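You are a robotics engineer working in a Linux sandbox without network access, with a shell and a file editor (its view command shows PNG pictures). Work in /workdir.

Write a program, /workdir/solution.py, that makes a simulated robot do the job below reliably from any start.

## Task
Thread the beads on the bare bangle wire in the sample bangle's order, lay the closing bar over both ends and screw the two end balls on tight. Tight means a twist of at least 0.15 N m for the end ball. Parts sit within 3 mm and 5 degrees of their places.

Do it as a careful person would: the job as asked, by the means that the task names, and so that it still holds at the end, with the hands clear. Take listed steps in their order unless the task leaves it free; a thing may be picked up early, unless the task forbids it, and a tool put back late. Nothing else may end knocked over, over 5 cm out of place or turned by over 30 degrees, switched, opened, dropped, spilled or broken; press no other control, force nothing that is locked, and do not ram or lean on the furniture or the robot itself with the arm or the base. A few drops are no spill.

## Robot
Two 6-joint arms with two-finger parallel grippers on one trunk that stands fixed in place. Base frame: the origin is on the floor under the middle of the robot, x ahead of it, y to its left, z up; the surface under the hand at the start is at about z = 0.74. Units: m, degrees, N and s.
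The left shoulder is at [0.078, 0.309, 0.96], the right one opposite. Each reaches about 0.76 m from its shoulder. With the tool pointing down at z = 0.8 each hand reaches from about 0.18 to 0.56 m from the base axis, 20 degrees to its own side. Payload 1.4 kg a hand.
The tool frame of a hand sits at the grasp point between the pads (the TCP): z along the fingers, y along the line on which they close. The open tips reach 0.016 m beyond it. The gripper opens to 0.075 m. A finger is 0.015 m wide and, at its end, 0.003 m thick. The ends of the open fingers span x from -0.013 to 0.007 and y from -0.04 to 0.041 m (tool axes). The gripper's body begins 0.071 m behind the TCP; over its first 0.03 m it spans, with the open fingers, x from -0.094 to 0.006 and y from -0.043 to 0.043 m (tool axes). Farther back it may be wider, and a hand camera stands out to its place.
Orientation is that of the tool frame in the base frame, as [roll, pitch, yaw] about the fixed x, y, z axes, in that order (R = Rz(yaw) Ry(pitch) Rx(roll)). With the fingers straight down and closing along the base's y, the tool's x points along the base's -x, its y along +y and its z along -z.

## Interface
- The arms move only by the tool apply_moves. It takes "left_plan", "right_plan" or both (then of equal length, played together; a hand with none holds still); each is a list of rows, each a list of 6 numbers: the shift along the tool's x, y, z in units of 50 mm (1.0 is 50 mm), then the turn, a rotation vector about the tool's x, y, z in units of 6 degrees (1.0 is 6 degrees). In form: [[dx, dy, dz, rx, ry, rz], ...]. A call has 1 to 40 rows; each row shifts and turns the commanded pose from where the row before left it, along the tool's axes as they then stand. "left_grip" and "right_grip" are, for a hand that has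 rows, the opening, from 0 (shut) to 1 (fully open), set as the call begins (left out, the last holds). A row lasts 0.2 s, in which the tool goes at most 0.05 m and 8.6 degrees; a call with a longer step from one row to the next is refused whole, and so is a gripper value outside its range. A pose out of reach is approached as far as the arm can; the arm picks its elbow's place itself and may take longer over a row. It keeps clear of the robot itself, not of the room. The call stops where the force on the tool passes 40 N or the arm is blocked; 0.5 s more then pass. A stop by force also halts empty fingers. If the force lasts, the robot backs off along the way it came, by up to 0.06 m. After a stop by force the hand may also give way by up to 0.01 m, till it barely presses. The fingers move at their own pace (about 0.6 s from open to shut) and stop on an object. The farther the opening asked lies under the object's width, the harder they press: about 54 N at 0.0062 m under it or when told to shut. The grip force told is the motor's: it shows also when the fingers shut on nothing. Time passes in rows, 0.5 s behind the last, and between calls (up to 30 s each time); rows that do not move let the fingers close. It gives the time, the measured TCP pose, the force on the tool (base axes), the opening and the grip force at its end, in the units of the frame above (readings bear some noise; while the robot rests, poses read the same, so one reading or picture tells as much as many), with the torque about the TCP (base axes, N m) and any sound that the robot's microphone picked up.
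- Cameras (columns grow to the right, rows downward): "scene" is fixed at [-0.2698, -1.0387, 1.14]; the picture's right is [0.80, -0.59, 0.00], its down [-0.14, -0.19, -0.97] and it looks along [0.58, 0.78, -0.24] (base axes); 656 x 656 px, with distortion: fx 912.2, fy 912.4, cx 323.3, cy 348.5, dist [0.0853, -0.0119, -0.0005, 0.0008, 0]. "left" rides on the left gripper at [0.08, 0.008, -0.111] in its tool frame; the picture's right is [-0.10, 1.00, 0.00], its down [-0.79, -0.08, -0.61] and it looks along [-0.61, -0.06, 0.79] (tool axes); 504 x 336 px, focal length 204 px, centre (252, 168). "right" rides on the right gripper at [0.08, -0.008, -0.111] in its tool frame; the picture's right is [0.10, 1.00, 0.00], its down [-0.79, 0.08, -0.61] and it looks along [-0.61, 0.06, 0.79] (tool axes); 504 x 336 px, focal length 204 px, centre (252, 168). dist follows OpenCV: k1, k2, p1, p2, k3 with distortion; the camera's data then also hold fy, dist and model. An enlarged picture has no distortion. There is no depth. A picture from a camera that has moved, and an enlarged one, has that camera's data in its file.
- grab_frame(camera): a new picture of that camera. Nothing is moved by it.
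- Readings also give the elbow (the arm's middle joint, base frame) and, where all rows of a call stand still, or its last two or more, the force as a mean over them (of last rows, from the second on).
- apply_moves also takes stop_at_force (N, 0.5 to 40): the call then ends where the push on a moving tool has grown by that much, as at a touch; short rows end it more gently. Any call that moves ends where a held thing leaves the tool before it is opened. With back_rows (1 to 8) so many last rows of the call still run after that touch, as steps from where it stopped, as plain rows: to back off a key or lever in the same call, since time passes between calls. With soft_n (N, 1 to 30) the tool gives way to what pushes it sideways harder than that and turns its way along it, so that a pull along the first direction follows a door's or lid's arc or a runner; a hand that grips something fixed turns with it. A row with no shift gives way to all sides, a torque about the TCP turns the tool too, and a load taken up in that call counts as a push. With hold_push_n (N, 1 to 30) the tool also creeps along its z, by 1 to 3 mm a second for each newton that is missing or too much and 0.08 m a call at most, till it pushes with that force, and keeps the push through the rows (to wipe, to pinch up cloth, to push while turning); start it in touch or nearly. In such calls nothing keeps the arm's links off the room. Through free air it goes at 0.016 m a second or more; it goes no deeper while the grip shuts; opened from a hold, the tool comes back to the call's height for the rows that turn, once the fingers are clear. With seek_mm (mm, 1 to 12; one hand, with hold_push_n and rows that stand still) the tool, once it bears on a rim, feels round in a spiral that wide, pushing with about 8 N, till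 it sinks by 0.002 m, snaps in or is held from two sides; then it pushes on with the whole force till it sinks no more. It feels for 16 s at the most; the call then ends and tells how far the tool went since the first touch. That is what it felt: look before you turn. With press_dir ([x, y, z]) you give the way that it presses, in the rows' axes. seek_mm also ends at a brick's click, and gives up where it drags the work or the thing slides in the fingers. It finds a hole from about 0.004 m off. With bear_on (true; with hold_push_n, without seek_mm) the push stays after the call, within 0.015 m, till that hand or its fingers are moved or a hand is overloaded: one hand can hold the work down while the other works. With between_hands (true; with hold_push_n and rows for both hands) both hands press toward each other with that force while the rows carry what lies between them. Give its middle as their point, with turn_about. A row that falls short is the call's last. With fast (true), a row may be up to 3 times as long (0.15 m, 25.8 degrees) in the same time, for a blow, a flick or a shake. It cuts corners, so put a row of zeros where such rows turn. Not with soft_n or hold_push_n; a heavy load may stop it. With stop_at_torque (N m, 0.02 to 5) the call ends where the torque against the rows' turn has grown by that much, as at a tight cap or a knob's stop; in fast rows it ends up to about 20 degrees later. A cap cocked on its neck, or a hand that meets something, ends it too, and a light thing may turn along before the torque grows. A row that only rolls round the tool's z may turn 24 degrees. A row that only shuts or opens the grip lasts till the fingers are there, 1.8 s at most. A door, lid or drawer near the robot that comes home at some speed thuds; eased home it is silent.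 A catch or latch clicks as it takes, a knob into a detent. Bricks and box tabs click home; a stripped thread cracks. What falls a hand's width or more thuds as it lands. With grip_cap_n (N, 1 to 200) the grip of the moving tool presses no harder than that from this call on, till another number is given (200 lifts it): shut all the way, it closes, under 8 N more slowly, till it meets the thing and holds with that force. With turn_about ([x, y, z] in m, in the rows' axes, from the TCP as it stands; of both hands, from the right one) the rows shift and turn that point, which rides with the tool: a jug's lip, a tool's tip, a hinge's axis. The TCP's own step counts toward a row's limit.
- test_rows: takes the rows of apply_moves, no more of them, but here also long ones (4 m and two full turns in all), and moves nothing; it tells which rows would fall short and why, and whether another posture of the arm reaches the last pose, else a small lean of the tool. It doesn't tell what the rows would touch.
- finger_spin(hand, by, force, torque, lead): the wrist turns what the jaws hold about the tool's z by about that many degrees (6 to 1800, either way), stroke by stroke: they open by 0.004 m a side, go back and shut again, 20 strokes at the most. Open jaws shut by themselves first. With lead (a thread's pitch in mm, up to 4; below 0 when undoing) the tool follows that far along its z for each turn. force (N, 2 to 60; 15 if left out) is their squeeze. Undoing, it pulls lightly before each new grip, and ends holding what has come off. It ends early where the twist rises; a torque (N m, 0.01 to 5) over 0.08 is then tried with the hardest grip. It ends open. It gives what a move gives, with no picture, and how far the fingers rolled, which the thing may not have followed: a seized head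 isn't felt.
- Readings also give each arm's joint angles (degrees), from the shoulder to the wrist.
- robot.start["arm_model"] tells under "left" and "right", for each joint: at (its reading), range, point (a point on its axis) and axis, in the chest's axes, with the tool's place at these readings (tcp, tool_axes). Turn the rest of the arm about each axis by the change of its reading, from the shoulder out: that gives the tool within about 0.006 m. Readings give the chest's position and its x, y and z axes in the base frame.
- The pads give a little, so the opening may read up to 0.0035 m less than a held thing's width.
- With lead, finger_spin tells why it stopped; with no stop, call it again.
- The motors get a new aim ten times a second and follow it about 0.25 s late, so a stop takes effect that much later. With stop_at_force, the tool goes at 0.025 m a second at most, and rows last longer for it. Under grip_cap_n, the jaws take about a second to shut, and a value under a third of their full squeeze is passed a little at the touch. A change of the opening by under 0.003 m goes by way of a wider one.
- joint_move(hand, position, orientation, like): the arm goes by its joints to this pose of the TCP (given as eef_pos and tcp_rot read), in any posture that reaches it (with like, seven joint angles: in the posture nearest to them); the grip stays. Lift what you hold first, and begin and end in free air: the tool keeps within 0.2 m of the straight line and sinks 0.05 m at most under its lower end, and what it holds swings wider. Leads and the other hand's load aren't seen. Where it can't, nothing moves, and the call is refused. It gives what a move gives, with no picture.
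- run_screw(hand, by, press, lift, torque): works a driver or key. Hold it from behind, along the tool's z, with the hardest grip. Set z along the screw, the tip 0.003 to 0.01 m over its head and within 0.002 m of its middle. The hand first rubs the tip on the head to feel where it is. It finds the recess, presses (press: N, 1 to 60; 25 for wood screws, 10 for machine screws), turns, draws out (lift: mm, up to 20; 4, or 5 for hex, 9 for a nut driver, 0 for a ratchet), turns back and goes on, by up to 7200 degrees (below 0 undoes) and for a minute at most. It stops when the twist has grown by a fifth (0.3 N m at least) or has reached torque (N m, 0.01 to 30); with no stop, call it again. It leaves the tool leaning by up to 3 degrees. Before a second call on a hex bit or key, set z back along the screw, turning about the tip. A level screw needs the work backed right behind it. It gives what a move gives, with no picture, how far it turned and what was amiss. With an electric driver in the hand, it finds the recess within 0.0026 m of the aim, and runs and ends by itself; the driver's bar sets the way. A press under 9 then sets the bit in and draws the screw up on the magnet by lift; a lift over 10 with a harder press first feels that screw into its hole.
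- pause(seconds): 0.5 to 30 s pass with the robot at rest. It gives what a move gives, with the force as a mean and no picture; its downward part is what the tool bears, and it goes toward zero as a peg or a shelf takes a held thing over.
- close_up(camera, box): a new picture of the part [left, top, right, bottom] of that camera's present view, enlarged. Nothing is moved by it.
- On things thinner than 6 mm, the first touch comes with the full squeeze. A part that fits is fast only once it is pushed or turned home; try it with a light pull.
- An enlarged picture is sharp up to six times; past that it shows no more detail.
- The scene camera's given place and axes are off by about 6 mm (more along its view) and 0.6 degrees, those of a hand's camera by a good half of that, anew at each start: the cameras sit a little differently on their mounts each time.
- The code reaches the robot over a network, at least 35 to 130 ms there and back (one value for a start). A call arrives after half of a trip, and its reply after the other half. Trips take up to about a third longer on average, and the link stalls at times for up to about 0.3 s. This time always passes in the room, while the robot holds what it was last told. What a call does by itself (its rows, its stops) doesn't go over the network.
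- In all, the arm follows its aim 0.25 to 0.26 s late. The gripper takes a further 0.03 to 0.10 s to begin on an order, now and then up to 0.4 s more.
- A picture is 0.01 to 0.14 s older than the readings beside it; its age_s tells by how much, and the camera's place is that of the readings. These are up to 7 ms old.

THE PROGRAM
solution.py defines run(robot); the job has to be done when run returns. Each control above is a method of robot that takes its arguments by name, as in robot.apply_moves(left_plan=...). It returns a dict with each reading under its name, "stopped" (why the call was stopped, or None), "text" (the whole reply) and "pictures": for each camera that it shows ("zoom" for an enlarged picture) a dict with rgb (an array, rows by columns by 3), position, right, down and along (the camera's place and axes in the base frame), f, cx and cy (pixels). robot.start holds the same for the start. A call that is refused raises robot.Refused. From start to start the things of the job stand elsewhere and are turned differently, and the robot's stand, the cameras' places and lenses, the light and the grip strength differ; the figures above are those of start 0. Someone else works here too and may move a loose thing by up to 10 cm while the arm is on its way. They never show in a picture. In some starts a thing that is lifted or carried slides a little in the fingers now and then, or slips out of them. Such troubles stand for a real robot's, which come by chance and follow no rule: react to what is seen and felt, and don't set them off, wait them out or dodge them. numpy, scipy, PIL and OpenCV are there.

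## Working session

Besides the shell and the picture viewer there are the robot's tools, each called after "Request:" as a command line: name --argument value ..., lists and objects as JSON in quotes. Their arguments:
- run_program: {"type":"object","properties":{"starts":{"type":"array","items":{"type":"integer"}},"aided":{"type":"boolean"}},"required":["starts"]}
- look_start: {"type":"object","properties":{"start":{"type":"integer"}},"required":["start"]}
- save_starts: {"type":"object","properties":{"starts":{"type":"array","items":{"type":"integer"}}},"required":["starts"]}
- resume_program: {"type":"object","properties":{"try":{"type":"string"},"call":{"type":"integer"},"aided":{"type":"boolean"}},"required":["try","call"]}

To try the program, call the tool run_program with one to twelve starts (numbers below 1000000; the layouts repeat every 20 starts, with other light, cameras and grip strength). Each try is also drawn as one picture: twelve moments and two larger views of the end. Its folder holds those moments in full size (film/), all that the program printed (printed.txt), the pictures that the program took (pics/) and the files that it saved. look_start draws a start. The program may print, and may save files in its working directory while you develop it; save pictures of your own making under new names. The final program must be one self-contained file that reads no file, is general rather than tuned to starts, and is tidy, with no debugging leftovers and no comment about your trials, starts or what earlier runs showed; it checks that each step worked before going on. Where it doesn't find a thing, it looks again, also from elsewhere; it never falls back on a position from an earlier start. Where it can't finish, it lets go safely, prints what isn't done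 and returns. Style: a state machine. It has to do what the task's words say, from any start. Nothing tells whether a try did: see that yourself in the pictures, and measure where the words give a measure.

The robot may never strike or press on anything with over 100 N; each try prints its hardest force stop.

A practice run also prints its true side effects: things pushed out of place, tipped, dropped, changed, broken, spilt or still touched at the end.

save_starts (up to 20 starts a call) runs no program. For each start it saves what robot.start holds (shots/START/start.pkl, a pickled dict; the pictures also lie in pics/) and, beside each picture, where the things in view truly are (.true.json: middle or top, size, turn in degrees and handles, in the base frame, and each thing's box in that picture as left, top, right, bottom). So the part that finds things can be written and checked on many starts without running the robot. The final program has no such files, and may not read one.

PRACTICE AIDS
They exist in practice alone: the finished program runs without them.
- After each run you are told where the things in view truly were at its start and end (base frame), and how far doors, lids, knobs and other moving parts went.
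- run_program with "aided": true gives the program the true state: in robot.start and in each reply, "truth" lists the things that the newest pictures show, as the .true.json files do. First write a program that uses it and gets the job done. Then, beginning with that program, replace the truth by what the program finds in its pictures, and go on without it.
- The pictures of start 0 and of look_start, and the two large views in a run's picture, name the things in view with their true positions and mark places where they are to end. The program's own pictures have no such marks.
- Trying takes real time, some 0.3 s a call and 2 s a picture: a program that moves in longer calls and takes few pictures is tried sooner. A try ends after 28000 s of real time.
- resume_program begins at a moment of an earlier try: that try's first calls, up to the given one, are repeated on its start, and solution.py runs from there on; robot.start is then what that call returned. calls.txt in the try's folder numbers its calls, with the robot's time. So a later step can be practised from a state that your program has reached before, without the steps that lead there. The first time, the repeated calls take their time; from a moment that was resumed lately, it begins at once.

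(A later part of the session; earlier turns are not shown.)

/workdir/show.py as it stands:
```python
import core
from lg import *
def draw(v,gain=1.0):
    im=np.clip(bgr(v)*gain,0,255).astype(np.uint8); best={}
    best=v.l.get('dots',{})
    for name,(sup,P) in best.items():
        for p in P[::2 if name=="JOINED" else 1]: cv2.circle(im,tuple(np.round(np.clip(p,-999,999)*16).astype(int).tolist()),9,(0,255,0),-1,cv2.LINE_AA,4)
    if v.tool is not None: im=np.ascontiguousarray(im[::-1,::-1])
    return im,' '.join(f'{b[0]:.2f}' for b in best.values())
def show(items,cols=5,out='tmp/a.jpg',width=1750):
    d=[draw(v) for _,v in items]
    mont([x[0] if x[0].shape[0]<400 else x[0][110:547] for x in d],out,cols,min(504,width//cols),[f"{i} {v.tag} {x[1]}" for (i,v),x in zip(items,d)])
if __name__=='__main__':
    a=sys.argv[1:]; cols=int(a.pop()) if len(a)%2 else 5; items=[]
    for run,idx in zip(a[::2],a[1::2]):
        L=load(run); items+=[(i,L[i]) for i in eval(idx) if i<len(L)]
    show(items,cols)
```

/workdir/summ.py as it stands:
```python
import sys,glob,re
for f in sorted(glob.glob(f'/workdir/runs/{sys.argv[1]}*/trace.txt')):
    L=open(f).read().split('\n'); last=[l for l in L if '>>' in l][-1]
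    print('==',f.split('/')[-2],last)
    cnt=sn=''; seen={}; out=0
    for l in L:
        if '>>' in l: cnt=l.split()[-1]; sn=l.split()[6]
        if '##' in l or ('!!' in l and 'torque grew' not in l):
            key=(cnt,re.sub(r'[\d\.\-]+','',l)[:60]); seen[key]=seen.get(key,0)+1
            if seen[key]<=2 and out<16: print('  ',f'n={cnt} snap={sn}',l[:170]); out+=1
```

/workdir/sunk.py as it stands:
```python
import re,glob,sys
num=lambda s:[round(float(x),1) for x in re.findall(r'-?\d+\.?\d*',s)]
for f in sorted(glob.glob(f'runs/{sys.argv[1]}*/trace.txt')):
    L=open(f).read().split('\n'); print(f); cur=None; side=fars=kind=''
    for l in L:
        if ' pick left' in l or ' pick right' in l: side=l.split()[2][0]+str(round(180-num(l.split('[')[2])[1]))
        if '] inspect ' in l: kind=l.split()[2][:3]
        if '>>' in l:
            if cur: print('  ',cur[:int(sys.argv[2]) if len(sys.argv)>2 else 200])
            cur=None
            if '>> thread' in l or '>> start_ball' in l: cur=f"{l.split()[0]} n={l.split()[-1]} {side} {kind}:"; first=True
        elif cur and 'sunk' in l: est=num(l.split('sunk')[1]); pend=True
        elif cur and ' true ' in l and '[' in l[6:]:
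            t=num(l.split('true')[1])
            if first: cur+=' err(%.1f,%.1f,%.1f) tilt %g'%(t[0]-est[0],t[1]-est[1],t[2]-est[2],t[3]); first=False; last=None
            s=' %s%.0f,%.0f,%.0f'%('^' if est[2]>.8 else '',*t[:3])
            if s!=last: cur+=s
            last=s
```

Request:
run_program --starts '[200,204,305,208,209,215,216,217,219,302,307,314]' --aided true

```text
start 200: the program ran to its end; ended at 725 s after 511 calls; force stops 0; side effects: none; picture: runs/029_start200/film.png
truly, at the start (base frame, m): teal bead middle [0.436, -0.423, 0.746], turned 170.0 degrees; white bead middle [0.319, -0.256, 0.746], turned -151.0 degrees; pink bead middle [0.463, 0.197, 0.753], turned -137.0 degrees; yellow bead middle [0.604, -0.072, 0.746], turned -130.0 degrees; white bead middle [0.708, -0.31, 0.746], turned 76.0 degrees; purple bead middle [0.375, 0.134, 0.746], turned 119.0 degrees; teal bead middle [0.554, -0.345, 0.753], turned 118.0 degrees; white bead middle [0.403, -0.029, 0.746], turned 104.0 degrees; pink bead middle [0.337, 0.032, 0.746], turned -112.0 degrees; yellow bead middle [0.42, 0.022, 0.746], turned 65.0 degrees; white bead middle [0.619, -0.274, 0.746], turned -125.0 degrees; purple bead middle [0.485, 0.316, 0.746], turned 163.0 degrees; closing bar middle [0.607, 0.388, 0.758], turned -56.0 degrees; end ball middle [0.397, -0.084, 0.747], turned -155.0 degrees; end ball middle [0.35, -0.089, 0.747], turned -29.0 degrees; red bead middle [0.451, -0.171, 0.753], turned -90.0 degrees
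truly, at the end (base frame, m): teal bead middle [0.498, -0.069, 0.789], turned -174.0 degrees; white bead middle [0.494, -0.013, 0.836], turned -168.0 degrees; pink bead middle [0.495, -0.015, 0.811], turned -101.0 degrees; yellow bead middle [0.499, -0.085, 0.824], turned 180.0 degrees; white bead middle [0.498, -0.078, 0.799], turned 52.0 degrees; purple bead middle [0.499, -0.086, 0.848], turned 131.0 degrees; teal bead middle [0.496, -0.029, 0.789], turned 162.0 degrees; white bead middle [0.495, -0.02, 0.799], turned 83.0 degrees; pink bead middle [0.498, -0.084, 0.811], turned -88.0 degrees; yellow bead middle [0.494, -0.013, 0.824], turned 136.0 degrees; white bead middle [0.499, -0.085, 0.836], turned -141.0 degrees; purple bead middle [0.494, -0.013, 0.848], turned -177.0 degrees; closing bar middle [0.496, -0.049, 0.857], turned -86.0 degrees; end ball middle [0.495, -0.013, 0.874], turned 10.0 degrees; end ball middle [0.499, -0.085, 0.874], turned 177.0 degrees; bead dish middle [0.478, 0.516, 0.76], turned -90.0 degrees
Done: the beads match the sample, the bar is on and both end balls are tight

start 204: the program ran to its end; ended at 932 s after 609 calls; force stops 0; side effects: none; picture: runs/029_start204/film.png
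truly, at the start (base frame, m): teal bead middle [0.369, 0.212, 0.746], turned -84.0 degrees; white bead middle [0.3, -0.166, 0.746], turned -93.0 degrees; pink bead middle [0.704, 0.399, 0.746], turned 106.0 degrees; yellow bead middle [0.65, -0.141, 0.746], turned 10.0 degrees; white bead middle [0.469, -0.039, 0.753], turned -131.0 degrees; purple bead middle [0.648, 0.485, 0.746], turned -6.0 degrees; teal bead middle [0.358, -0.187, 0.746], turned 13.0 degrees; white bead middle [0.692, 0.169, 0.746], turned 165.0 degrees; pink bead middle [0.451, 0.461, 0.746], turned -175.0 degrees; yellow bead middle [0.518, 0.177, 0.746], turned 49.0 degrees; white bead middle [0.399, 0.075, 0.746], turned -75.0 degrees; purple bead middle [0.304, 0.224, 0.746], turned 64.0 degrees; closing bar middle [0.541, 0.534, 0.758], turned -94.0 degrees; end ball middle [0.46, 0.279, 0.754], turned -127.0 degrees; end ball middle [0.418, 0.13, 0.747], turned -74.0 degrees; red bead middle [0.434, -0.027, 0.753], turned -86.0 degrees
truly, at the end (base frame, m): teal bead middle [0.497, 0.122, 0.789], turned -36.0 degrees; white bead middle [0.495, 0.073, 0.799], turned -148.0 degrees; pink bead middle [0.495, 0.067, 0.811], turned 73.0 degrees; yellow bead middle [0.495, 0.066, 0.824], turned -19.0 degrees; white bead middle [0.495, 0.065, 0.836], turned -176.0 degrees; purple bead middle [0.498, 0.138, 0.848], turned 6.0 degrees; teal bead middle [0.496, 0.082, 0.789], turned -15.0 degrees; white bead middle [0.497, 0.132, 0.799], turned -168.0 degrees; pink bead middle [0.497, 0.137, 0.811], turned 178.0 degrees; yellow bead middle [0.497, 0.138, 0.824], turned -178.0 degrees; white bead middle [0.497, 0.138, 0.836], turned -18.0 degrees; purple bead middle [0.496, 0.065, 0.848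], turned 100.0 degrees; closing bar middle [0.497, 0.102, 0.857], turned 89.0 degrees; end ball middle [0.497, 0.138, 0.874], turned 70.0 degrees; end ball middle [0.495, 0.066, 0.874], turned 100.0 degrees; blue bead middle [0.504, 0.338, 0.753], turned -85.0 degrees
pick: the white bead is not where it was
inspect: the white bead is not where it was
Done: the beads match the sample, the bar is on and both end balls are tight

start 305: the program ran to its end; ended at 799 s after 563 calls; force stops 0; side effects: none; picture: runs/029_start305/film.png
truly, at the start (base frame, m): teal bead middle [0.373, -0.335, 0.746], turned 124.0 degrees; white bead middle [0.343, -0.434, 0.746], turned -154.0 degrees; pink bead middle [0.251, 0.072, 0.746], turned 3.0 degrees; yellow bead middle [0.471, -0.443, 0.746], turned 172.0 degrees; white bead middle [0.651, -0.049, 0.746], turned 52.0 degrees; purple bead middle [0.435, 0.326, 0.746], turned 105.0 degrees; teal bead middle [0.309, -0.086, 0.746], turned 121.0 degrees; white bead middle [0.36, 0.131, 0.746], turned -120.0 degrees; pink bead middle [0.546, 0.2, 0.753], turned -77.0 degrees; yellow bead middle [0.68, -0.1, 0.746], turned -92.0 degrees; white bead middle [0.599, -0.278, 0.753], turned 115.0 degrees; purple bead middle [0.549, 0.251, 0.753], turned -143.0 degrees; closing bar middle [0.568, 0.362, 0.758], turned -74.0 degrees; end ball middle [0.372, 0.302, 0.747], turned 91.0 degrees; end ball middle [0.54, -0.294, 0.754], turned -68.0 degrees; bead dish middle [0.478, 0.516, 0.76], turned -90.0 degrees
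truly, at the end (base frame, m): teal bead middle [0.498, -0.069, 0.789], turned 129.0 degrees; white bead middle [0.498, -0.078, 0.799], turned -151.0 degrees; pink bead middle [0.498, -0.083, 0.811], turned -94.0 degrees; yellow bead middle [0.498, -0.085, 0.824], turned 176.0 degrees; white bead middle [0.496, -0.013, 0.836], turned 37.0 degrees; purple bead middle [0.495, -0.013, 0.849], turned 123.0 degrees; teal bead middle [0.496, -0.029, 0.789], turned -160.0 degrees; white bead middle [0.496, -0.02, 0.798], turned -74.0 degrees; pink bead middle [0.496, -0.014, 0.811], turned -37.0 degrees; yellow bead middle [0.496, -0.013, 0.824], turned -83.0 degrees; white bead middle [0.499, -0.085, 0.836], turned 99.0 degrees; purple bead middle [0.498, -0.085, 0.848], turned -150.0 degrees; closing bar middle [0.497, -0.05, 0.857], turned -88.0 degrees; end ball middle [0.496, -0.013, 0.874], turned -38.0 degrees; end ball middle [0.498, -0.085, 0.874], turned 110.0 degrees; bead dish middle [0.478, 0.516, 0.76], turned -90.0 degrees
inspect: the white bead is not where it was
Done: the beads match the sample, the bar is on and both end balls are tight

start 208: the program ran to its end; ended at 899 s after 598 calls; force stops 0; side effects: none; picture: runs/029_start208/film.png
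truly, at the start (base frame, m): teal bead middle [0.54, -0.381, 0.746], turned 52.0 degrees; white bead middle [0.413, -0.04, 0.746], turned 62.0 degrees; pink bead middle [0.585, 0.287, 0.746], turned 75.0 degrees; yellow bead middle [0.498, -0.282, 0.753], turned -174.0 degrees; white bead middle [0.398, -0.206, 0.746], turned 76.0 degrees; purple bead middle [0.464, 0.276, 0.748], turned -54.0 degrees; teal bead middle [0.619, -0.044, 0.746], turned 109.0 degrees; white bead middle [0.634, 0.012, 0.746], turned 165.0 degrees; pink bead middle [0.419, 0.11, 0.753], turned -159.0 degrees; yellow bead middle [0.3, -0.033, 0.746], turned -52.0 degrees; white bead middle [0.649, -0.159, 0.746], turned 13.0 degrees; purple bead middle [0.577, 0.044, 0.753], turned 60.0 degrees; closing bar middle [0.438, 0.377, 0.758], turned -105.0 degrees; end ball middle [0.272, 0.119, 0.747], turned 31.0 degrees; end ball middle [0.29, -0.166, 0.747], turned 5.0 degrees; red bead middle [0.463, -0.156, 0.753], turned -90.0 degrees
truly, at the end (base frame, m): teal bead middle [0.498, -0.07, 0.789], turned 25.0 degrees; white bead middle [0.499, -0.014, 0.836], turned 124.0 degrees; pink bead middle [0.498, -0.015, 0.811], turned 27.0 degrees; yellow bead middle [0.498, -0.086, 0.824], turned 167.0 degrees; white bead middle [0.497, -0.079, 0.799], turned 25.0 degrees; purple bead middle [0.498, -0.086, 0.848], turned -31.0 degrees; teal bead middle [0.498, -0.03, 0.789], turned 106.0 degrees; white bead middle [0.499, -0.021, 0.799], turned -159.0 degrees; pink bead middle [0.497, -0.085, 0.811], turned -150.0 degrees; yellow bead middle [0.499, -0.014, 0.824], turned -85.0 degrees; white bead middle [0.497, -0.086, 0.836], turned -29.0 degrees; purple bead middle [0.498, -0.014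, 0.848], turned 114.0 degrees; closing bar middle [0.498, -0.049, 0.857], turned 89.0 degrees; end ball middle [0.499, -0.014, 0.874], turned -172.0 degrees; end ball middle [0.497, -0.086, 0.874], turned -134.0 degrees; small parts board middle [0.438, 0.377, 0.748], turned -105.0 degrees
inspect: the pink bead is not where it was
pick: the purple bead is not where it was
inspect: the purple bead is not where it was
Done: the beads match the sample, the bar is on and both end balls are tight

start 209: the program ran to its end; ended at 780 s after 565 calls; force stops 0; side effects: none; picture: runs/029_start209/film.png
truly, at the start (base frame, m): teal bead middle [0.326, -0.239, 0.746], turned 7.0 degrees; white bead middle [0.649, -0.292, 0.746], turned 58.0 degrees; pink bead middle [0.4, 0.0, 0.746], turned 4.0 degrees; yellow bead middle [0.55, -0.228, 0.753], turned -11.0 degrees; white bead middle [0.631, -0.342, 0.746], turned 27.0 degrees; purple bead middle [0.676, 0.252, 0.746], turned -29.0 degrees; teal bead middle [0.302, -0.093, 0.746], turned -16.0 degrees; white bead middle [0.284, 0.085, 0.746], turned -153.0 degrees; pink bead middle [0.604, -0.059, 0.746], turned -48.0 degrees; yellow bead middle [0.601, -0.103, 0.746], turned 35.0 degrees; white bead middle [0.555, -0.183, 0.753], turned 27.0 degrees; purple bead middle [0.556, 0.287, 0.746], turned -157.0 degrees; closing bar middle [0.521, 0.356, 0.758], turned -68.0 degrees; end ball middle [0.322, 0.062, 0.747], turned -11.0 degrees; end ball middle [0.455, -0.397, 0.747], turned 117.0 degrees; bead dish middle [0.478, 0.516, 0.76], turned -90.0 degrees
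truly, at the end (base frame, m): teal bead middle [0.497, -0.07, 0.789], turned -38.0 degrees; white bead middle [0.497, -0.086, 0.836], turned 33.0 degrees; pink bead middle [0.496, -0.015, 0.811], turned 72.0 degrees; yellow bead middle [0.498, -0.086, 0.824], turned -49.0 degrees; white bead middle [0.498, -0.08, 0.799], turned 10.0 degrees; purple bead middle [0.497, -0.087, 0.848], turned -39.0 degrees; teal bead middle [0.496, -0.03, 0.789], turned 46.0 degrees; white bead middle [0.496, -0.021, 0.799], turned 165.0 degrees; pink bead middle [0.498, -0.085, 0.811], turned -100.0 degrees; yellow bead middle [0.496, -0.014, 0.824], turned 30.0 degrees; white bead middle [0.496, -0.014, 0.836], turned 31.0 degrees; purple bead middle [0.496, -0.014, 0.848], turned -135.0 degrees; closing bar middle [0.497, -0.05, 0.857], turned -88.0 degrees; end ball middle [0.496, -0.014, 0.874], turned 147.0 degrees; end ball middle [0.498, -0.086, 0.874], turned -70.0 degrees; bead dish middle [0.478, 0.516, 0.76], turned -90.0 degrees
thread: the closing bar does not go on the wire
thread: the closing bar does not go on the wire
Done: the beads match the sample, the bar is on and both end balls are tight

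start 215: the program ran to its end; ended at 771 s after 517 calls; force stops 0; side effects: none; picture: runs/029_start215/film.png
truly, at the start (base frame, m): teal bead middle [0.374, -0.328, 0.746], turned -31.0 degrees; white bead middle [0.685, -0.287, 0.746], turned -169.0 degrees; pink bead middle [0.381, 0.137, 0.746], turned 86.0 degrees; yellow bead middle [0.634, -0.333, 0.746], turned -14.0 degrees; white bead middle [0.396, -0.293, 0.746], turned -81.0 degrees; purple bead middle [0.372, 0.035, 0.746], turned -31.0 degrees; teal bead middle [0.546, -0.368, 0.753], turned -86.0 degrees; white bead middle [0.595, -0.099, 0.746], turned 83.0 degrees; pink bead middle [0.681, -0.001, 0.746], turned -178.0 degrees; yellow bead middle [0.335, 0.213, 0.746], turned -120.0 degrees; white bead middle [0.568, -0.404, 0.753], turned 119.0 degrees; purple bead middle [0.585, -0.058, 0.746], turned 36.0 degrees; closing bar middle [0.525, 0.343, 0.758], turned -120.0 degrees; end ball middle [0.292, -0.022, 0.747], turned -34.0 degrees; end ball middle [0.378, -0.35, 0.748], turned -86.0 degrees; red bead middle [0.451, -0.221, 0.753], turned -90.0 degrees
truly, at the end (base frame, m): teal bead middle [0.497, -0.081, 0.789], turned 45.0 degrees; white bead middle [0.498, -0.065, 0.836], turned -143.0 degrees; pink bead middle [0.498, -0.065, 0.812], turned 122.0 degrees; yellow bead middle [0.497, -0.137, 0.825], turned -34.0 degrees; white bead middle [0.497, -0.136, 0.836], turned -104.0 degrees; purple bead middle [0.498, -0.064, 0.848], turned -53.0 degrees; teal bead middle [0.497, -0.121, 0.789], turned -101.0 degrees; white bead middle [0.497, -0.071, 0.799], turned 47.0 degrees; pink bead middle [0.497, -0.136, 0.811], turned -172.0 degrees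; yellow bead middle [0.497, -0.065, 0.824], turned -73.0 degrees; white bead middle [0.497, -0.13, 0.799], turned 113.0 degrees; purple bead middle [0.497, -0.136, 0.848], turned -60.0 degrees; closing bar middle [0.498, -0.1, 0.857], turned 89.0 degrees; end ball middle [0.498, -0.065, 0.874], turned -166.0 degrees; end ball middle [0.497, -0.137, 0.874], turned 49.0 degrees; orange bead middle [0.454, -0.327, 0.753], turned -90.0 degrees
Done: the beads match the sample, the bar is on and both end balls are tight

start 216: the program ran to its end; ended at 1352 s after 860 calls; force stops 0; side effects: none; picture: runs/029_start216/film.png
truly, at the start (base frame, m): teal bead middle [0.354, -0.058, 0.746], turned 9.0 degrees; white bead middle [0.44, -0.255, 0.748], turned 168.0 degrees; pink bead middle [0.32, 0.416, 0.746], turned -76.0 degrees; yellow bead middle [0.632, 0.044, 0.746], turned -128.0 degrees; white bead middle [0.29, -0.088, 0.746], turned -87.0 degrees; purple bead middle [0.549, 0.252, 0.753], turned -145.0 degrees; teal bead middle [0.378, -0.144, 0.746], turned -174.0 degrees; white bead middle [0.64, 0.184, 0.746], turned 1.0 degrees; pink bead middle [0.402, 0.332, 0.748], turned -107.0 degrees; yellow bead middle [0.409, 0.382, 0.746], turned -73.0 degrees; white bead middle [0.541, -0.245, 0.753], turned 131.0 degrees; purple bead middle [0.684, 0.359, 0.746], turned 138.0 degrees; closing bar middle [0.549, 0.474, 0.758], turned -96.0 degrees; end ball middle [0.284, 0.128, 0.747], turned -77.0 degrees; end ball middle [0.633, -0.064, 0.747], turned 111.0 degrees; red bead middle [0.457, -0.059, 0.753], turned -92.0 degrees
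truly, at the end (base frame, m): teal bead middle [0.497, 0.07, 0.789], turned 74.0 degrees; white bead middle [0.497, 0.021, 0.799], turned -65.0 degrees; pink bead middle [0.497, 0.084, 0.811], turned -97.0 degrees; yellow bead middle [0.497, 0.014, 0.824], turned -109.0 degrees; white bead middle [0.497, 0.086, 0.836], turned -5.0 degrees; purple bead middle [0.497, 0.086, 0.848], turned -135.0 degrees; teal bead middle [0.497, 0.03, 0.789], turned 160.0 degrees; white bead middle [0.497, 0.079, 0.799], turned 25.0 degrees; pink bead middle [0.497, 0.015, 0.811], turned -124.0 degrees; yellow bead middle [0.497, 0.086, 0.824], turned -20.0 degrees; white bead middle [0.497, 0.014, 0.836], turned 104.0 degrees; purple bead middle [0.497, 0.013, 0.848], turned 41.0 degrees; closing bar middle [0.497, 0.049, 0.857], turned 89.0 degrees; end ball middle [0.497, 0.086, 0.874], turned 84.0 degrees; end ball middle [0.497, 0.014, 0.874], turned -3.0 degrees; blue bead middle [0.459, 0.264, 0.753], turned -74.0 degrees
pick: the fingers missed the white bead
inspect: the white bead is not where it was
inspect: the purple bead is not where it was
inspect: the purple bead is not where it was
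inspect: the purple bead is not where it was
inspect: the purple bead is not where it was
inspect: the purple bead is not where it was
inspect: the purple bead is not where it was
inspect: the purple bead is not where it was
inspect: the purple bead is not where it was
inspect: the purple bead is not where it was
inspect: the purple bead is not where it was
Done: the beads match the sample, the bar is on and both end balls are tight

start 217: the program ran to its end; ended at 921 s after 627 calls; force stops 0; side effects: none; picture: runs/029_start217/film.png
truly, at the start (base frame, m): teal bead middle [0.558, -0.238, 0.753], turned -120.0 degrees; white bead middle [0.492, -0.4, 0.746], turned 99.0 degrees; pink bead middle [0.67, 0.069, 0.746], turned -15.0 degrees; yellow bead middle [0.38, -0.147, 0.746], turned -175.0 degrees; white bead middle [0.391, -0.013, 0.746], turned 152.0 degrees; purple bead middle [0.429, -0.104, 0.746], turned -5.0 degrees; teal bead middle [0.348, -0.32, 0.746], turned -29.0 degrees; white bead middle [0.69, 0.205, 0.746], turned 106.0 degrees; pink bead middle [0.574, 0.271, 0.748], turned 179.0 degrees; yellow bead middle [0.388, 0.256, 0.746], turned -137.0 degrees; white bead middle [0.463, -0.113, 0.746], turned -68.0 degrees; purple bead middle [0.629, 0.157, 0.753], turned 25.0 degrees; closing bar middle [0.605, 0.35, 0.758], turned -93.0 degrees; end ball middle [0.434, 0.114, 0.747], turned 44.0 degrees; end ball middle [0.689, -0.193, 0.747], turned 90.0 degrees; red bead middle [0.501, -0.171, 0.753], turned -90.0 degrees
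truly, at the end (base frame, m): teal bead middle [0.548, -0.03, 0.789], turned -117.0 degrees; white bead middle [0.548, -0.08, 0.799], turned 51.0 degrees; pink bead middle [0.548, -0.086, 0.811], turned -14.0 degrees; yellow bead middle [0.548, -0.086, 0.824], turned 139.0 degrees; white bead middle [0.548, -0.015, 0.836], turned -151.0 degrees; purple bead middle [0.547, -0.087, 0.848], turned -46.0 degrees; teal bead middle [0.548, -0.071, 0.789], turned -20.0 degrees; white bead middle [0.548, -0.021, 0.799], turned 131.0 degrees; pink bead middle [0.548, -0.015, 0.811], turned 66.0 degrees; yellow bead middle [0.548, -0.014, 0.824], turned -111.0 degrees; white bead middle [0.547, -0.086, 0.836], turned -111.0 degrees; purple bead middle [0.547, -0.014, 0.848], turned 44.0 degrees; closing bar middle [0.547, -0.051, 0.857], turned 90.0 degrees; end ball middle [0.548, -0.014, 0.874], turned -68.0 degrees; end ball middle [0.548, -0.086, 0.874], turned -95.0 degrees; orange bead middle [0.504, -0.278, 0.753], turned -90.0 degrees
pick: the white bead is not where it was
inspect: the white bead is not where it was
inspect: the purple bead is not where it was
Done: the beads match the sample, the bar is on and both end balls are tight

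start 219: the program ran to its end; ended at 751 s after 525 calls; force stops 0; side effects: none; picture: runs/029_start219/film.png
truly, at the start (base frame, m): teal bead middle [0.322, -0.183, 0.746], turned 128.0 degrees; white bead middle [0.615, -0.286, 0.746], turned -114.0 degrees; pink bead middle [0.374, 0.198, 0.746], turned -36.0 degrees; yellow bead middle [0.659, 0.0, 0.746], turned -115.0 degrees; white bead middle [0.32, -0.251, 0.746], turned -69.0 degrees; purple bead middle [0.371, -0.082, 0.746], turned 62.0 degrees; teal bead middle [0.549, -0.35, 0.753], turned 67.0 degrees; white bead middle [0.602, -0.012, 0.746], turned -87.0 degrees; pink bead middle [0.39, 0.132, 0.746], turned 9.0 degrees; yellow bead middle [0.398, 0.376, 0.746], turned 94.0 degrees; white bead middle [0.554, -0.416, 0.746], turned 64.0 degrees; purple bead middle [0.326, 0.236, 0.746], turned -68.0 degrees; closing bar middle [0.558, 0.377, 0.758], turned -57.0 degrees; end ball middle [0.578, 0.186, 0.754], turned 5.0 degrees; end ball middle [0.653, -0.344, 0.747], turned 16.0 degrees; blue bead middle [0.512, 0.177, 0.753], turned -83.0 degrees
truly, at the end (base frame, m): teal bead middle [0.496, -0.029, 0.789], turned 120.0 degrees; white bead middle [0.498, -0.085, 0.836], turned -131.0 degrees; pink bead middle [0.496, -0.014, 0.811], turned 7.0 degrees; yellow bead middle [0.498, -0.085, 0.824], turned -121.0 degrees; white bead middle [0.496, -0.013, 0.836], turned -89.0 degrees; purple bead middle [0.498, -0.085, 0.848], turned 93.0 degrees; teal bead middle [0.498, -0.069, 0.789], turned 38.0 degrees; white bead middle [0.496, -0.02, 0.799], turned -19.0 degrees; pink bead middle [0.498, -0.084, 0.811], turned 17.0 degrees; yellow bead middle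 [0.496, -0.013, 0.824], turned 43.0 degrees; white bead middle [0.498, -0.078, 0.799], turned 48.0 degrees; purple bead middle [0.496, -0.013, 0.848], turned -128.0 degrees; closing bar middle [0.497, -0.048, 0.857], turned -89.0 degrees; end ball middle [0.496, -0.013, 0.874], turned -134.0 degrees; end ball middle [0.498, -0.085, 0.874], turned 177.0 degrees; orange bead middle [0.454, -0.277, 0.753], turned -90.0 degrees
pick: the yellow bead is not where it was
inspect: the yellow bead is not where it was
Done: the beads match the sample, the bar is on and both end balls are tight

start 302: the program ran to its end; ended at 901 s after 599 calls; force stops 0; side effects: none; picture: runs/029_start302/film.png
truly, at the start (base frame, m): teal bead middle [0.415, -0.102, 0.746], turned 154.0 degrees; white bead middle [0.303, -0.26, 0.746], turned 110.0 degrees; pink bead middle [0.421, 0.224, 0.753], turned 165.0 degrees; yellow bead middle [0.358, -0.059, 0.746], turned -53.0 degrees; white bead middle [0.297, -0.166, 0.746], turned 36.0 degrees; purple bead middle [0.468, 0.228, 0.753], turned -27.0 degrees; teal bead middle [0.571, -0.233, 0.753], turned 70.0 degrees; white bead middle [0.32, -0.004, 0.746], turned -117.0 degrees; pink bead middle [0.326, 0.132, 0.746], turned -139.0 degrees; yellow bead middle [0.376, 0.276, 0.746], turned -7.0 degrees; white bead middle [0.682, -0.108, 0.746], turned 140.0 degrees; purple bead middle [0.613, -0.006, 0.746], turned -169.0 degrees; closing bar middle [0.522, 0.387, 0.758], turned -103.0 degrees; end ball middle [0.613, -0.084, 0.747], turned 85.0 degrees; end ball middle [0.613, -0.181, 0.747], turned 77.0 degrees; orange bead middle [0.454, -0.277, 0.753], turned -90.0 degrees
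truly, at the end (base frame, m): teal bead middle [0.497, -0.03, 0.789], turned 159.0 degrees; white bead middle [0.495, -0.08, 0.799], turned 29.0 degrees; pink bead middle [0.497, -0.015, 0.811], turned -168.0 degrees; yellow bead middle [0.495, -0.086, 0.824], turned -110.0 degrees; white bead middle [0.495, -0.086, 0.836], turned 79.0 degrees; purple bead middle [0.497, -0.014, 0.848], turned 9.0 degrees; teal bead middle [0.496, -0.07, 0.789], turned 23.0 degrees; white bead middle [0.497, -0.021, 0.799], turned -55.0 degrees; pink bead middle [0.495, -0.086, 0.812], turned 137.0 degrees; yellow bead middle [0.497, -0.014, 0.824], turned 17.0 degrees; white bead middle [0.497, -0.014, 0.836], turned 141.0 degrees; purple bead middle [0.496, -0.087, 0.848], turned -166.0 degrees; closing bar middle [0.496, -0.05, 0.857], turned 87.0 degrees; end ball middle [0.497, -0.014, 0.874], turned -87.0 degrees; end ball middle [0.495, -0.086, 0.874], turned 96.0 degrees; orange bead middle [0.454, -0.277, 0.753], turned -90.0 degrees
thread: the white bead does not go on the wire
Done: the beads match the sample, the bar is on and both end balls are tight

start 307: the program ran to its end; ended at 1027 s after 667 calls; force stops 0; side effects: none; picture: runs/029_start307/film.png
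truly, at the start (base frame, m): teal bead middle [0.308, -0.237, 0.746], turned -103.0 degrees; white bead middle [0.576, -0.255, 0.753], turned -122.0 degrees; pink bead middle [0.415, -0.024, 0.746], turned 133.0 degrees; yellow bead middle [0.69, -0.328, 0.746], turned 57.0 degrees; white bead middle [0.682, 0.015, 0.746], turned 50.0 degrees; purple bead middle [0.352, 0.317, 0.746], turned 39.0 degrees; teal bead middle [0.368, -0.297, 0.746], turned -44.0 degrees; white bead middle [0.714, 0.062, 0.746], turned 110.0 degrees; pink bead middle [0.346, 0.002, 0.746], turned 38.0 degrees; yellow bead middle [0.408, 0.223, 0.746], turned 150.0 degrees; white bead middle [0.496, -0.344, 0.753], turned -109.0 degrees; purple bead middle [0.581, 0.09, 0.753], turned 112.0 degrees; closing bar middle [0.417, 0.389, 0.758], turned -104.0 degrees; end ball middle [0.506, 0.019, 0.748], turned 8.0 degrees; end ball middle [0.592, -0.11, 0.747], turned 78.0 degrees; small parts board middle [0.417, 0.389, 0.748], turned -104.0 degrees
truly, at the end (base frame, m): teal bead middle [0.504, -0.028, 0.789], turned -161.0 degrees; white bead middle [0.499, -0.084, 0.836], turned -159.0 degrees; pink bead middle [0.499, -0.083, 0.811], turned 67.0 degrees; yellow bead middle [0.499, -0.084, 0.824], turned 33.0 degrees; white bead middle [0.506, -0.012, 0.836], turned 80.0 degrees; purple bead middle [0.505, -0.012, 0.848], turned 55.0 degrees; teal bead middle [0.5, -0.068, 0.789], turned -64.0 degrees; white bead middle [0.505, -0.019, 0.799], turned 138.0 degrees; pink bead middle [0.505, -0.013, 0.811], turned 11.0 degrees; yellow bead middle [0.505, -0.013, 0.824], turned 172.0 degrees; white bead middle [0.499, -0.078, 0.799], turned -138.0 degrees; purple bead middle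 [0.498, -0.084, 0.848], turned 106.0 degrees; closing bar middle [0.523, -0.041, 0.846], turned 122.0 degrees; end ball middle [0.505, -0.013, 0.874], turned -149.0 degrees; end ball middle [0.498, -0.084, 0.874], turned -135.0 degrees; small parts board middle [0.417, 0.389, 0.748], turned -104.0 degrees
inspect: the white bead is not where it was
inspect: the white bead is not where it was
inspect: the white bead is not where it was
pick: the left hand does not get to its place
Done: the beads match the sample, the bar is on and both end balls are tight

start 314: the program ran to its end; ended at 590 s after 430 calls; force stops 0; side effects: none; picture: runs/029_start314/film.png
truly, at the start (base frame, m): teal bead middle [0.359, -0.016, 0.746], turned 60.0 degrees; white bead middle [0.37, 0.042, 0.746], turned 9.0 degrees; pink bead middle [0.539, 0.274, 0.753], turned -146.0 degrees; yellow bead middle [0.395, 0.091, 0.746], turned -99.0 degrees; white bead middle [0.323, -0.279, 0.746], turned 134.0 degrees; purple bead middle [0.489, 0.31, 0.753], turned -2.0 degrees; teal bead middle [0.521, -0.343, 0.746], turned 155.0 degrees; white bead middle [0.23, 0.183, 0.746], turned -65.0 degrees; pink bead middle [0.615, 0.122, 0.746], turned 10.0 degrees; yellow bead middle [0.417, 0.208, 0.753], turned 61.0 degrees; white bead middle [0.636, -0.02, 0.746], turned 145.0 degrees; purple bead middle [0.484, 0.416, 0.746], turned 33.0 degrees; closing bar middle [0.669, 0.438, 0.758], turned -112.0 degrees; end ball middle [0.763, 0.118, 0.747], turned -90.0 degrees; end ball middle [0.569, -0.169, 0.754], turned -23.0 degrees; blue bead middle [0.495, 0.275, 0.753], turned -87.0 degrees
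truly, at the end (base frame, m): teal bead middle [0.498, 0.07, 0.789], turned 25.0 degrees; white bead middle [0.498, 0.08, 0.799], turned 66.0 degrees; pink bead middle [0.498, 0.085, 0.811], turned -121.0 degrees; yellow bead middle [0.498, 0.014, 0.824], turned -84.0 degrees; white bead middle [0.498, 0.02, 0.799], turned 71.0 degrees; purple bead middle [0.489, 0.31, 0.753], turned -2.0 degrees; teal bead middle [0.498, 0.03, 0.789], turned 164.0 degrees; white bead middle [0.23, 0.183, 0.746], turned -65.0 degrees; pink bead middle [0.498, 0.015, 0.811], turned 9.0 degrees; yellow bead middle [0.497, 0.086, 0.824], turned 98.0 degrees; white bead middle [0.498, 0.086, 0.836], turned 163.0 degrees; purple bead middle [0.484, 0.416, 0.746], turned 33.0 degrees; closing bar middle [0.669, 0.438, 0.758], turned -112.0 degrees; end ball middle [0.763, 0.118, 0.747], turned -90.0 degrees; end ball middle [0.569, -0.169, 0.754], turned -23.0 degrees; bead dish middle [0.518, -0.528, 0.76], turned -90.0 degrees
pick: the teal bead is not where it was
inspect: the teal bead is not where it was
choose: no teal bead is in sight
inspect: the white bead is not where it was
inspect: the white bead is not where it was
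inspect: the white bead is not where it was
inspect: stopped in row 23 (left hand): the arm was blocked (arm near the robot's body); the commanded pose is now the measured one
inspect: stopped in row 5 (left hand): the arm was blocked (arm near the robot's body); the commanded pose is now the measured one
inspect: stopped in row 5 (left hand): the arm was blocked (arm near the robot's body); the commanded pose is now the measured one
inspect: stopped in row 5 (left hand): the arm was blocked (arm near the robot's body); the commanded pose is now the measured one
inspect: the left hand fell short of its aim
inspect: stopped in row 4 (left hand): the arm was blocked (arm near the robot's body); the commanded pose is now the measured one
inspect: stopped in row 4 (left hand): the arm was blocked (arm near the robot's body); the commanded pose is now the measured one
inspect: stopped in row 17 (left hand): the arm was blocked (arm near the robot's body); the commanded pose is now the measured one
inspect: stopped in row 4 (left hand): the arm was blocked (arm near the robot's body); the commanded pose is now the measured one
inspect: stopped in row 4 (left hand): the arm was blocked (arm near the robot's body); the commanded pose is now the measured one
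inspect: stopped in row 5 (left hand): the arm was blocked (arm near the robot's body); the commanded pose is now the measured one
inspect: stopped in row 4 (left hand): the arm was blocked (arm near the robot's body); the commanded pose is now the measured one
inspect: stopped in row 4 (left hand): the arm was blocked (arm near the robot's body); the commanded pose is now the measured one
inspect: stopped in row 5 (left hand): the arm was blocked (arm near the robot's body); the commanded pose is now the measured one
inspect: stopped in row 5 (left hand): the arm was blocked (arm near the robot's body); the commanded pose is now the measured one
inspect: stopped in row 3 (left hand): the arm was blocked (arm near the robot's body); the commanded pose is now the measured one
inspect: stopped in row 5 (left hand): the arm was blocked (arm near the robot's body); the commanded pose is now the measured one
```

```bash
cd /workdir; python3 summ.py 029 | grep -v -E 'Done|not where it was$' | cut -c1-200; python3 sunk.py 029 260 | grep -E 'runs|n=12|(.*\^){2}' | grep -v 'end:' ; grep -n -E '>> .* 1[234]$|wire|check|held|bar|##' runs/029_start307/trace.txt | awk -F: '$1>480' | cut -d: -f2- | cut -c1-130 | grep -v -E '>> (advance|choose|plan|inspect|lift)' | tail -62
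```

```text
== 029_start200 [163] >> finish call 508 snap 142 t=716 real=679 15
== 029_start204 [189] >> finish call 606 snap 174 t=924 real=863 15
== 029_start208 [183] >> finish call 595 snap 169 t=890 real=829 15
== 029_start209 [169] >> finish call 562 snap 150 t=771 real=793 15
   n=12 snap=117 [132] ## thread: the closing bar does not go on the wire
   n=12 snap=121 [135] ## thread: the closing bar does not go on the wire
== 029_start215 [163] >> finish call 514 snap 142 t=762 real=726 15
== 029_start216 [258] >> finish call 857 snap 252 t=1342 real=1147 15
   n=3 snap=39 [62] ## pick: the fingers missed the white bead
== 029_start217 [183] >> finish call 624 snap 169 t=912 real=834 15
== 029_start219 [172] >> finish call 522 snap 156 t=742 real=720 15
== 029_start302 [182] >> finish call 596 snap 162 t=891 real=797 15
   n=2 snap=27 [52] ## thread: the white bead does not go on the wire
== 029_start305 [164] >> finish call 560 snap 145 t=790 real=782 15
== 029_start307 [202] >> finish call 664 snap 186 t=1017 real=884 15
   n=13 snap=150 [160] ## pick: the left hand does not get to its place
== 029_start314 [140] >> recover call 430 snap 155 t=590 real=504 9
   n=1 snap=20 [41] ## choose: no teal bead is in sight
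   n=2 snap=43 [84] ## inspect: stopped in row 23 (left hand): the arm was blocked (arm near the robot's body); the commanded pose is now the measured one
   n=2 snap=46 [84] ## inspect: stopped in row 5 (left hand): the arm was blocked (arm near the robot's body); the commanded pose is now the measured one
   n=8 snap=109 [132] ## inspect: the left hand fell short of its aim
   n=8 snap=112 [132] ## inspect: stopped in row 4 (left hand): the arm was blocked (arm near the robot's body); the commanded pose is now the measured one
   n=8 snap=115 [132] ## inspect: stopped in row 4 (left hand): the arm was blocked (arm near the robot's body); the commanded pose is now the measured one
   n=9 snap=127 [140] ## inspect: stopped in row 17 (left hand): the arm was blocked (arm near the robot's body); the commanded pose is now the measured one
   n=9 snap=130 [140] ## inspect: stopped in row 4 (left hand): the arm was blocked (arm near the robot's body); the commanded pose is now the measured one
runs/029_start200/trace.txt
   [92] n=7 r40 yel: err(-0.7,0.6,-0.3) tilt 1 ^-1,3,3 -1,3,0 0,2,0 ^-2,1,3 -1,2,-1 -1,-0,-8
   [132] n=12 l35 pur: err(-2.1,-1.3,0.3) tilt 1 ^1,-1,2 -0,-1,-4 -1,-1,-10
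runs/029_start204/trace.txt
   [57] n=2 l40 whi: err(1.6,0.1,-0.1) tilt 1 ^1,-0,1 1,-0,-1 ^-2,-0,2 0,0,-9
   [158] n=12 l40 pur: err(-4.6,0.5,2.4) tilt 0 ^-2,1,6 -1,1,-4 -1,1,-10
runs/029_start208/trace.txt
   [152] n=12 l40 pur: err(-4.4,0.8,2.3) tilt 1 ^-2,1,4 -1,3,0 -0,3,0 1,4,0 ^-0,1,4 -0,1,-6
runs/029_start209/trace.txt
   [132] n=12 l35 pur: err(-2.6,1.5,2.4) tilt 1 ^0,2,4 0,3,0 1,3,0 ^2,2,4 3,3,0 ^-3,1,2 -3,2,0 -2,2,0
   [135] n=12 l35 pur: err(-3.9,1.4,1.3) tilt 1 ^-2,1,4 -1,2,0 -0,2,-0 ^1,1,4 2,2,0 ^-3,2,4 -2,2,0
   [138] n=12 l35 pur: err(-3.1,1.4,1.7) tilt 1 ^-1,1,4 -0,1,-0 1,0,-6 1,1,-12
runs/029_start215/trace.txt
   [68] n=4 l40 pin: err(0.4,-0.3,1.9) tilt 1 ^-0,-2,6 -2,-3,0 -0,-3,0 1,-2,-1 ^-3,-0,3 -2,-2,0 -1,-2,-1 -1,0,-7
   [132] n=12 l45 pur: err(-2.8,0.3,2.8) tilt 1 ^-1,-0,4 -1,1,-6 -1,1,-8
runs/029_start216/trace.txt
   [57] n=2 l40 whi: err(0.9,-0.3,-0.5) tilt 2 ^0,0,2 2,-2,0 ^-2,-0,2 -1,0,-7 -1,0,-10
   [213] n=11 l40 pur: err(-1.2,-1.4,-0.2) tilt 1 ^-2,-2,2 1,-2,-1 ^-4,-1,2 -1,-1,-1 -1,-1,-6 -1,-1,-11
   [221] n=12 l40 pur: err(-4.0,0.6,2.1) tilt 1 ^-2,0,4 -1,2,-0 1,1,-4 1,-0,-12
runs/029_start217/trace.txt
   [52] n=2 l40 whi: err(0.3,0.0,1.5) tilt 0 ^-1,-1,4 1,-2,0 ^-2,-1,3 -1,-1,-1 -1,0,-5 -1,0,-15
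   [152] n=12 r45 pur: err(-3.2,-0.3,1.7) tilt 1 ^-1,-0,4 -1,-1,-4 -1,-1,-10
runs/029_start219/trace.txt
   [141] n=12 l35 pur: err(-3.9,0.0,1.6) tilt 1 ^-2,-0,4 -1,1,-8
runs/029_start302/trace.txt
   [52] n=2 l40 whi: err(-0.2,-0.2,0.9) tilt 1 ^-1,-1,2 -1,-3,0 -0,-3,0 0,-2,0 ^-3,0,1 -3,1,0 -2,1,-1 -1,1,-1 ^1,1,3 2,-1,-1
   [139] n=12 l40 pur: err(-4.0,0.7,2.7) tilt 1 ^-2,1,4 -1,-0,-6
runs/029_start305/trace.txt
   [69] n=4 l40 pin: err(-1.0,-0.7,0.0) tilt 1 ^-3,-1,2 -1,-3,0 -1,-2,0 ^-4,-2,2 -3,-2,0 -2,-3,0 -1,-4,0 ^0,0,3 1,-0,-8
   [133] n=12 l35 pur: err(-3.9,1.1,2.3) tilt 1 ^-1,1,4 -0,2,0 1,1,0 1,1,-0 ^1,0,4 2,1,0 ^-2,1,4 -3,1,0 -1,-0,-0 1,1,-8
runs/029_start307/trace.txt
   [118] n=8 l50 whi: err(2.1,0.3,-0.1) tilt 2 ^1,0,3 1,-1,-1 ^-2,-0,2 0,-1,-5 -1,-0,-10
   [155] n=12 l45 pur: err(-3.4,0.3,0.5) tilt 0 ^-1,-0,4 0,0,-10
runs/029_start314/trace.txt
   [123] n=6 l40 yel: err(1.5,0.2,0.3) tilt 1 ^1,-0,2 2,-2,-1 ^-1,-1,3 -1,0,-7
[162] >> pick call 524 snap 155 t=808 real=686 13
[166] held 0.678 [  0.29   0.26  10.52] [ 0.00 -0.00 -0.00] 0.015
[166] >> set_down call 539 snap 157 t=830 real=700 13
[168] >> pick call 550 snap 161 t=853 real=715 13
[172] held 0.795 [-0.24  0.02 10.61] [ 0.00 -0.00 -0.00] 0.015
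[172] >> set_down call 560 snap 163 t=866 real=725 13
[174] >> pick call 570 snap 167 t=889 real=741 13
[178] held 0.81 [ 1.49 -0.05 10.93] [-0.00  0.00  0.00] 0.015
[178] >> line_up call 582 snap 169 t=908 real=753 13
[179] wire 0.552 [499.63 -43.92 863.50] -6.022
[180] held 0.78 [ 1.52 -0.07 10.96] [-0.00  0.00  0.00] 0.015
[181] wire 0.575 [500.38 -45.42 863.15] -6.296
[182] held 0.64 [ 2.40 -0.16 11.54] [-0.00  0.00  0.00] 0.015
[182] >> start_ball call 588 snap 170 t=913 real=762 13
[182] >> measure_swing call 595 snap 171 t=925 real=780 13
[185] >> run_down call 603 snap 172 t=934 real=785 13
[186] >> check call 610 snap 173 t=946 real=806 13
[187] wire 0.537 [500.07 -43.35 864.10] -5.135
[187] check end ball 0.77 [ 1.80  0.45  2.23] ball
[189] >> pick call 616 snap 178 t=954 real=813 14
[193] held 0.75 [ 2.64 -0.04 10.11] [-0.00  0.00  0.00] 0.015
[193] >> line_up call 629 snap 180 t=970 real=826 14
[194] wire 0.544 [500.98 -43.41 863.87] -5.162
[195] held 0.63 [ 2.65 -0.06 10.13] [-0.00  0.00  0.00] 0.015
[196] wire 0.54 [500.01 -43.35 864.49] -5.176
[197] held 0.64 [ 2.65 -0.07 10.14] [-0.00  0.00  0.00] 0.015
[197] >> start_ball call 637 snap 181 t=977 real=835 14
[197] >> measure_swing call 647 snap 182 t=992 real=855 14
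[200] >> run_down call 655 snap 183 t=1001 real=860 14
[201] >> check call 662 snap 184 t=1014 real=882 14
[202] wire 0.487 [500.45 -45.16 864.16] -5.837
[202] check end ball 0.94 [ 1.48 -0.55  1.79] ball
[203] wire 0.507 [500.04 -44.03 863.92] -5.361
[203] ## Done: the beads match the sample, the bar is on and both end balls are tight
```

```bash
cd /workdir && awk '{i=substr($1,2)+0} i>=153 && i<=166' runs/029_start307/trace.txt | grep -v -E 'above' | cut -c1-150; python3 show.py 029_start307 "[153,154,155,156,157,159,160,163,165,166,179,187]" 4
```

```text
[153] held 0.691 [ 4.33 -0.66 16.18] [ 1.58 -0.05 -0.81] 0.015
[153] >> line_up call 487 snap 143 t=744 real=631 12
[154] wire 0.657 [497.18 -44.91 863.60] -0.55
[154] held 0.596 [ 3.89 -0.64 17.26] [-0.12  0.16 -0.51] 0.015
[155] wire 0.561 [497.75 -45.73 862.61] -0.54
[155] held 0.64 [ 4.17 -0.56 17.06] [ 0.00  0.18 -0.51] 0.015
[155] >> thread call 492 snap 144 t=750 real=637 12
[155]   sunk [ 2.38 -0.27  2.95]
[155]   true [-1.00 -0.01  3.50] 0
[155]   sunk [  3.22  -0.88 -10.39]
[155]   true [ 0.00  0.00 -9.50] 0
[155]   sunk [  3.22  -0.88 -10.39]
[155]   true [ 0.00  0.00 -9.50] 0
[155] >> check call 498 snap 145 t=759 real=643 12
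[156] wire 0.535 [496.29 -46.97 864.36] -0.511
[156] check closing bar 0.875 [ 0.02  0.21 -0.14] ball
[156] >> advance call 502 snap 146 t=772 real=649 12
[156] >> choose call 502 snap 147 t=772 real=649 13
[156] >> inspect call 502 snap 148 t=772 real=649 13
[158] inspect end ball 0.576 [ 506.74   20.85  743.53] [ 0.17 -0.99  0.00]
[158] >> plan call 507 snap 149 t=785 real=656 13
[158] >> pick call 507 snap 150 t=785 real=658 13
[158] pick left [-55.00 135.00   0.00] [  1.19   0.00  11.20] 0.032
[159]   fit 0.772 [-2.94  1.84 -0.61] [22.88 -0.80 30.51] [-1.19 -0.21 -2.63]
[160]   fit 0.69 [ 0.17 -0.26  0.34] [12.07 -0.38 21.77] [-1.17 -0.19 -2.82]
[160] ## pick: the left hand does not get to its place
[160] >> recover call 517 snap 151 t=799 real=674 13
[160] >> choose call 519 snap 152 t=801 real=679 13
[160] >> inspect call 519 snap 153 t=801 real=679 13
[162] inspect end ball 0.567 [ 506.43   21.31  744.91] [ 0.18 -0.98 -0.00]
[162] >> plan call 524 snap 154 t=808 real=684 13
[162] >> pick call 524 snap 155 t=808 real=686 13
[162] pick left [-81.57 135.00   0.00] [  1.19   0.00  11.20] 0.032
[163]   fit 0.799 [-0.75  1.85 -2.14] [24.24 -0.23 33.68] [-1.10 -0.20 -2.65]
[164]   fit 0.632 [-0.17 -0.36 -0.28] [  8.53   0.26  20.22] [-1.31 -0.23 -2.58]
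[165]   fit 0.569 [-0.30  0.34 -0.31] [  1.39   0.29  11.07] [-1.22 -0.23 -2.62]
[165] >> lift call 535 snap 156 t=824 real=696 13
[166] held 0.678 [  0.29   0.26  10.52] [ 0.00 -0.00 -0.00] 0.015
[166] >> set_down call 539 snap 157 t=830 real=700 13
[166] set [ 1.59 -1.56  0.29]
[166] >> choose call 545 snap 158 t=840 real=708 13
[166] >> inspect call 545 snap 159 t=840 real=708 13
```

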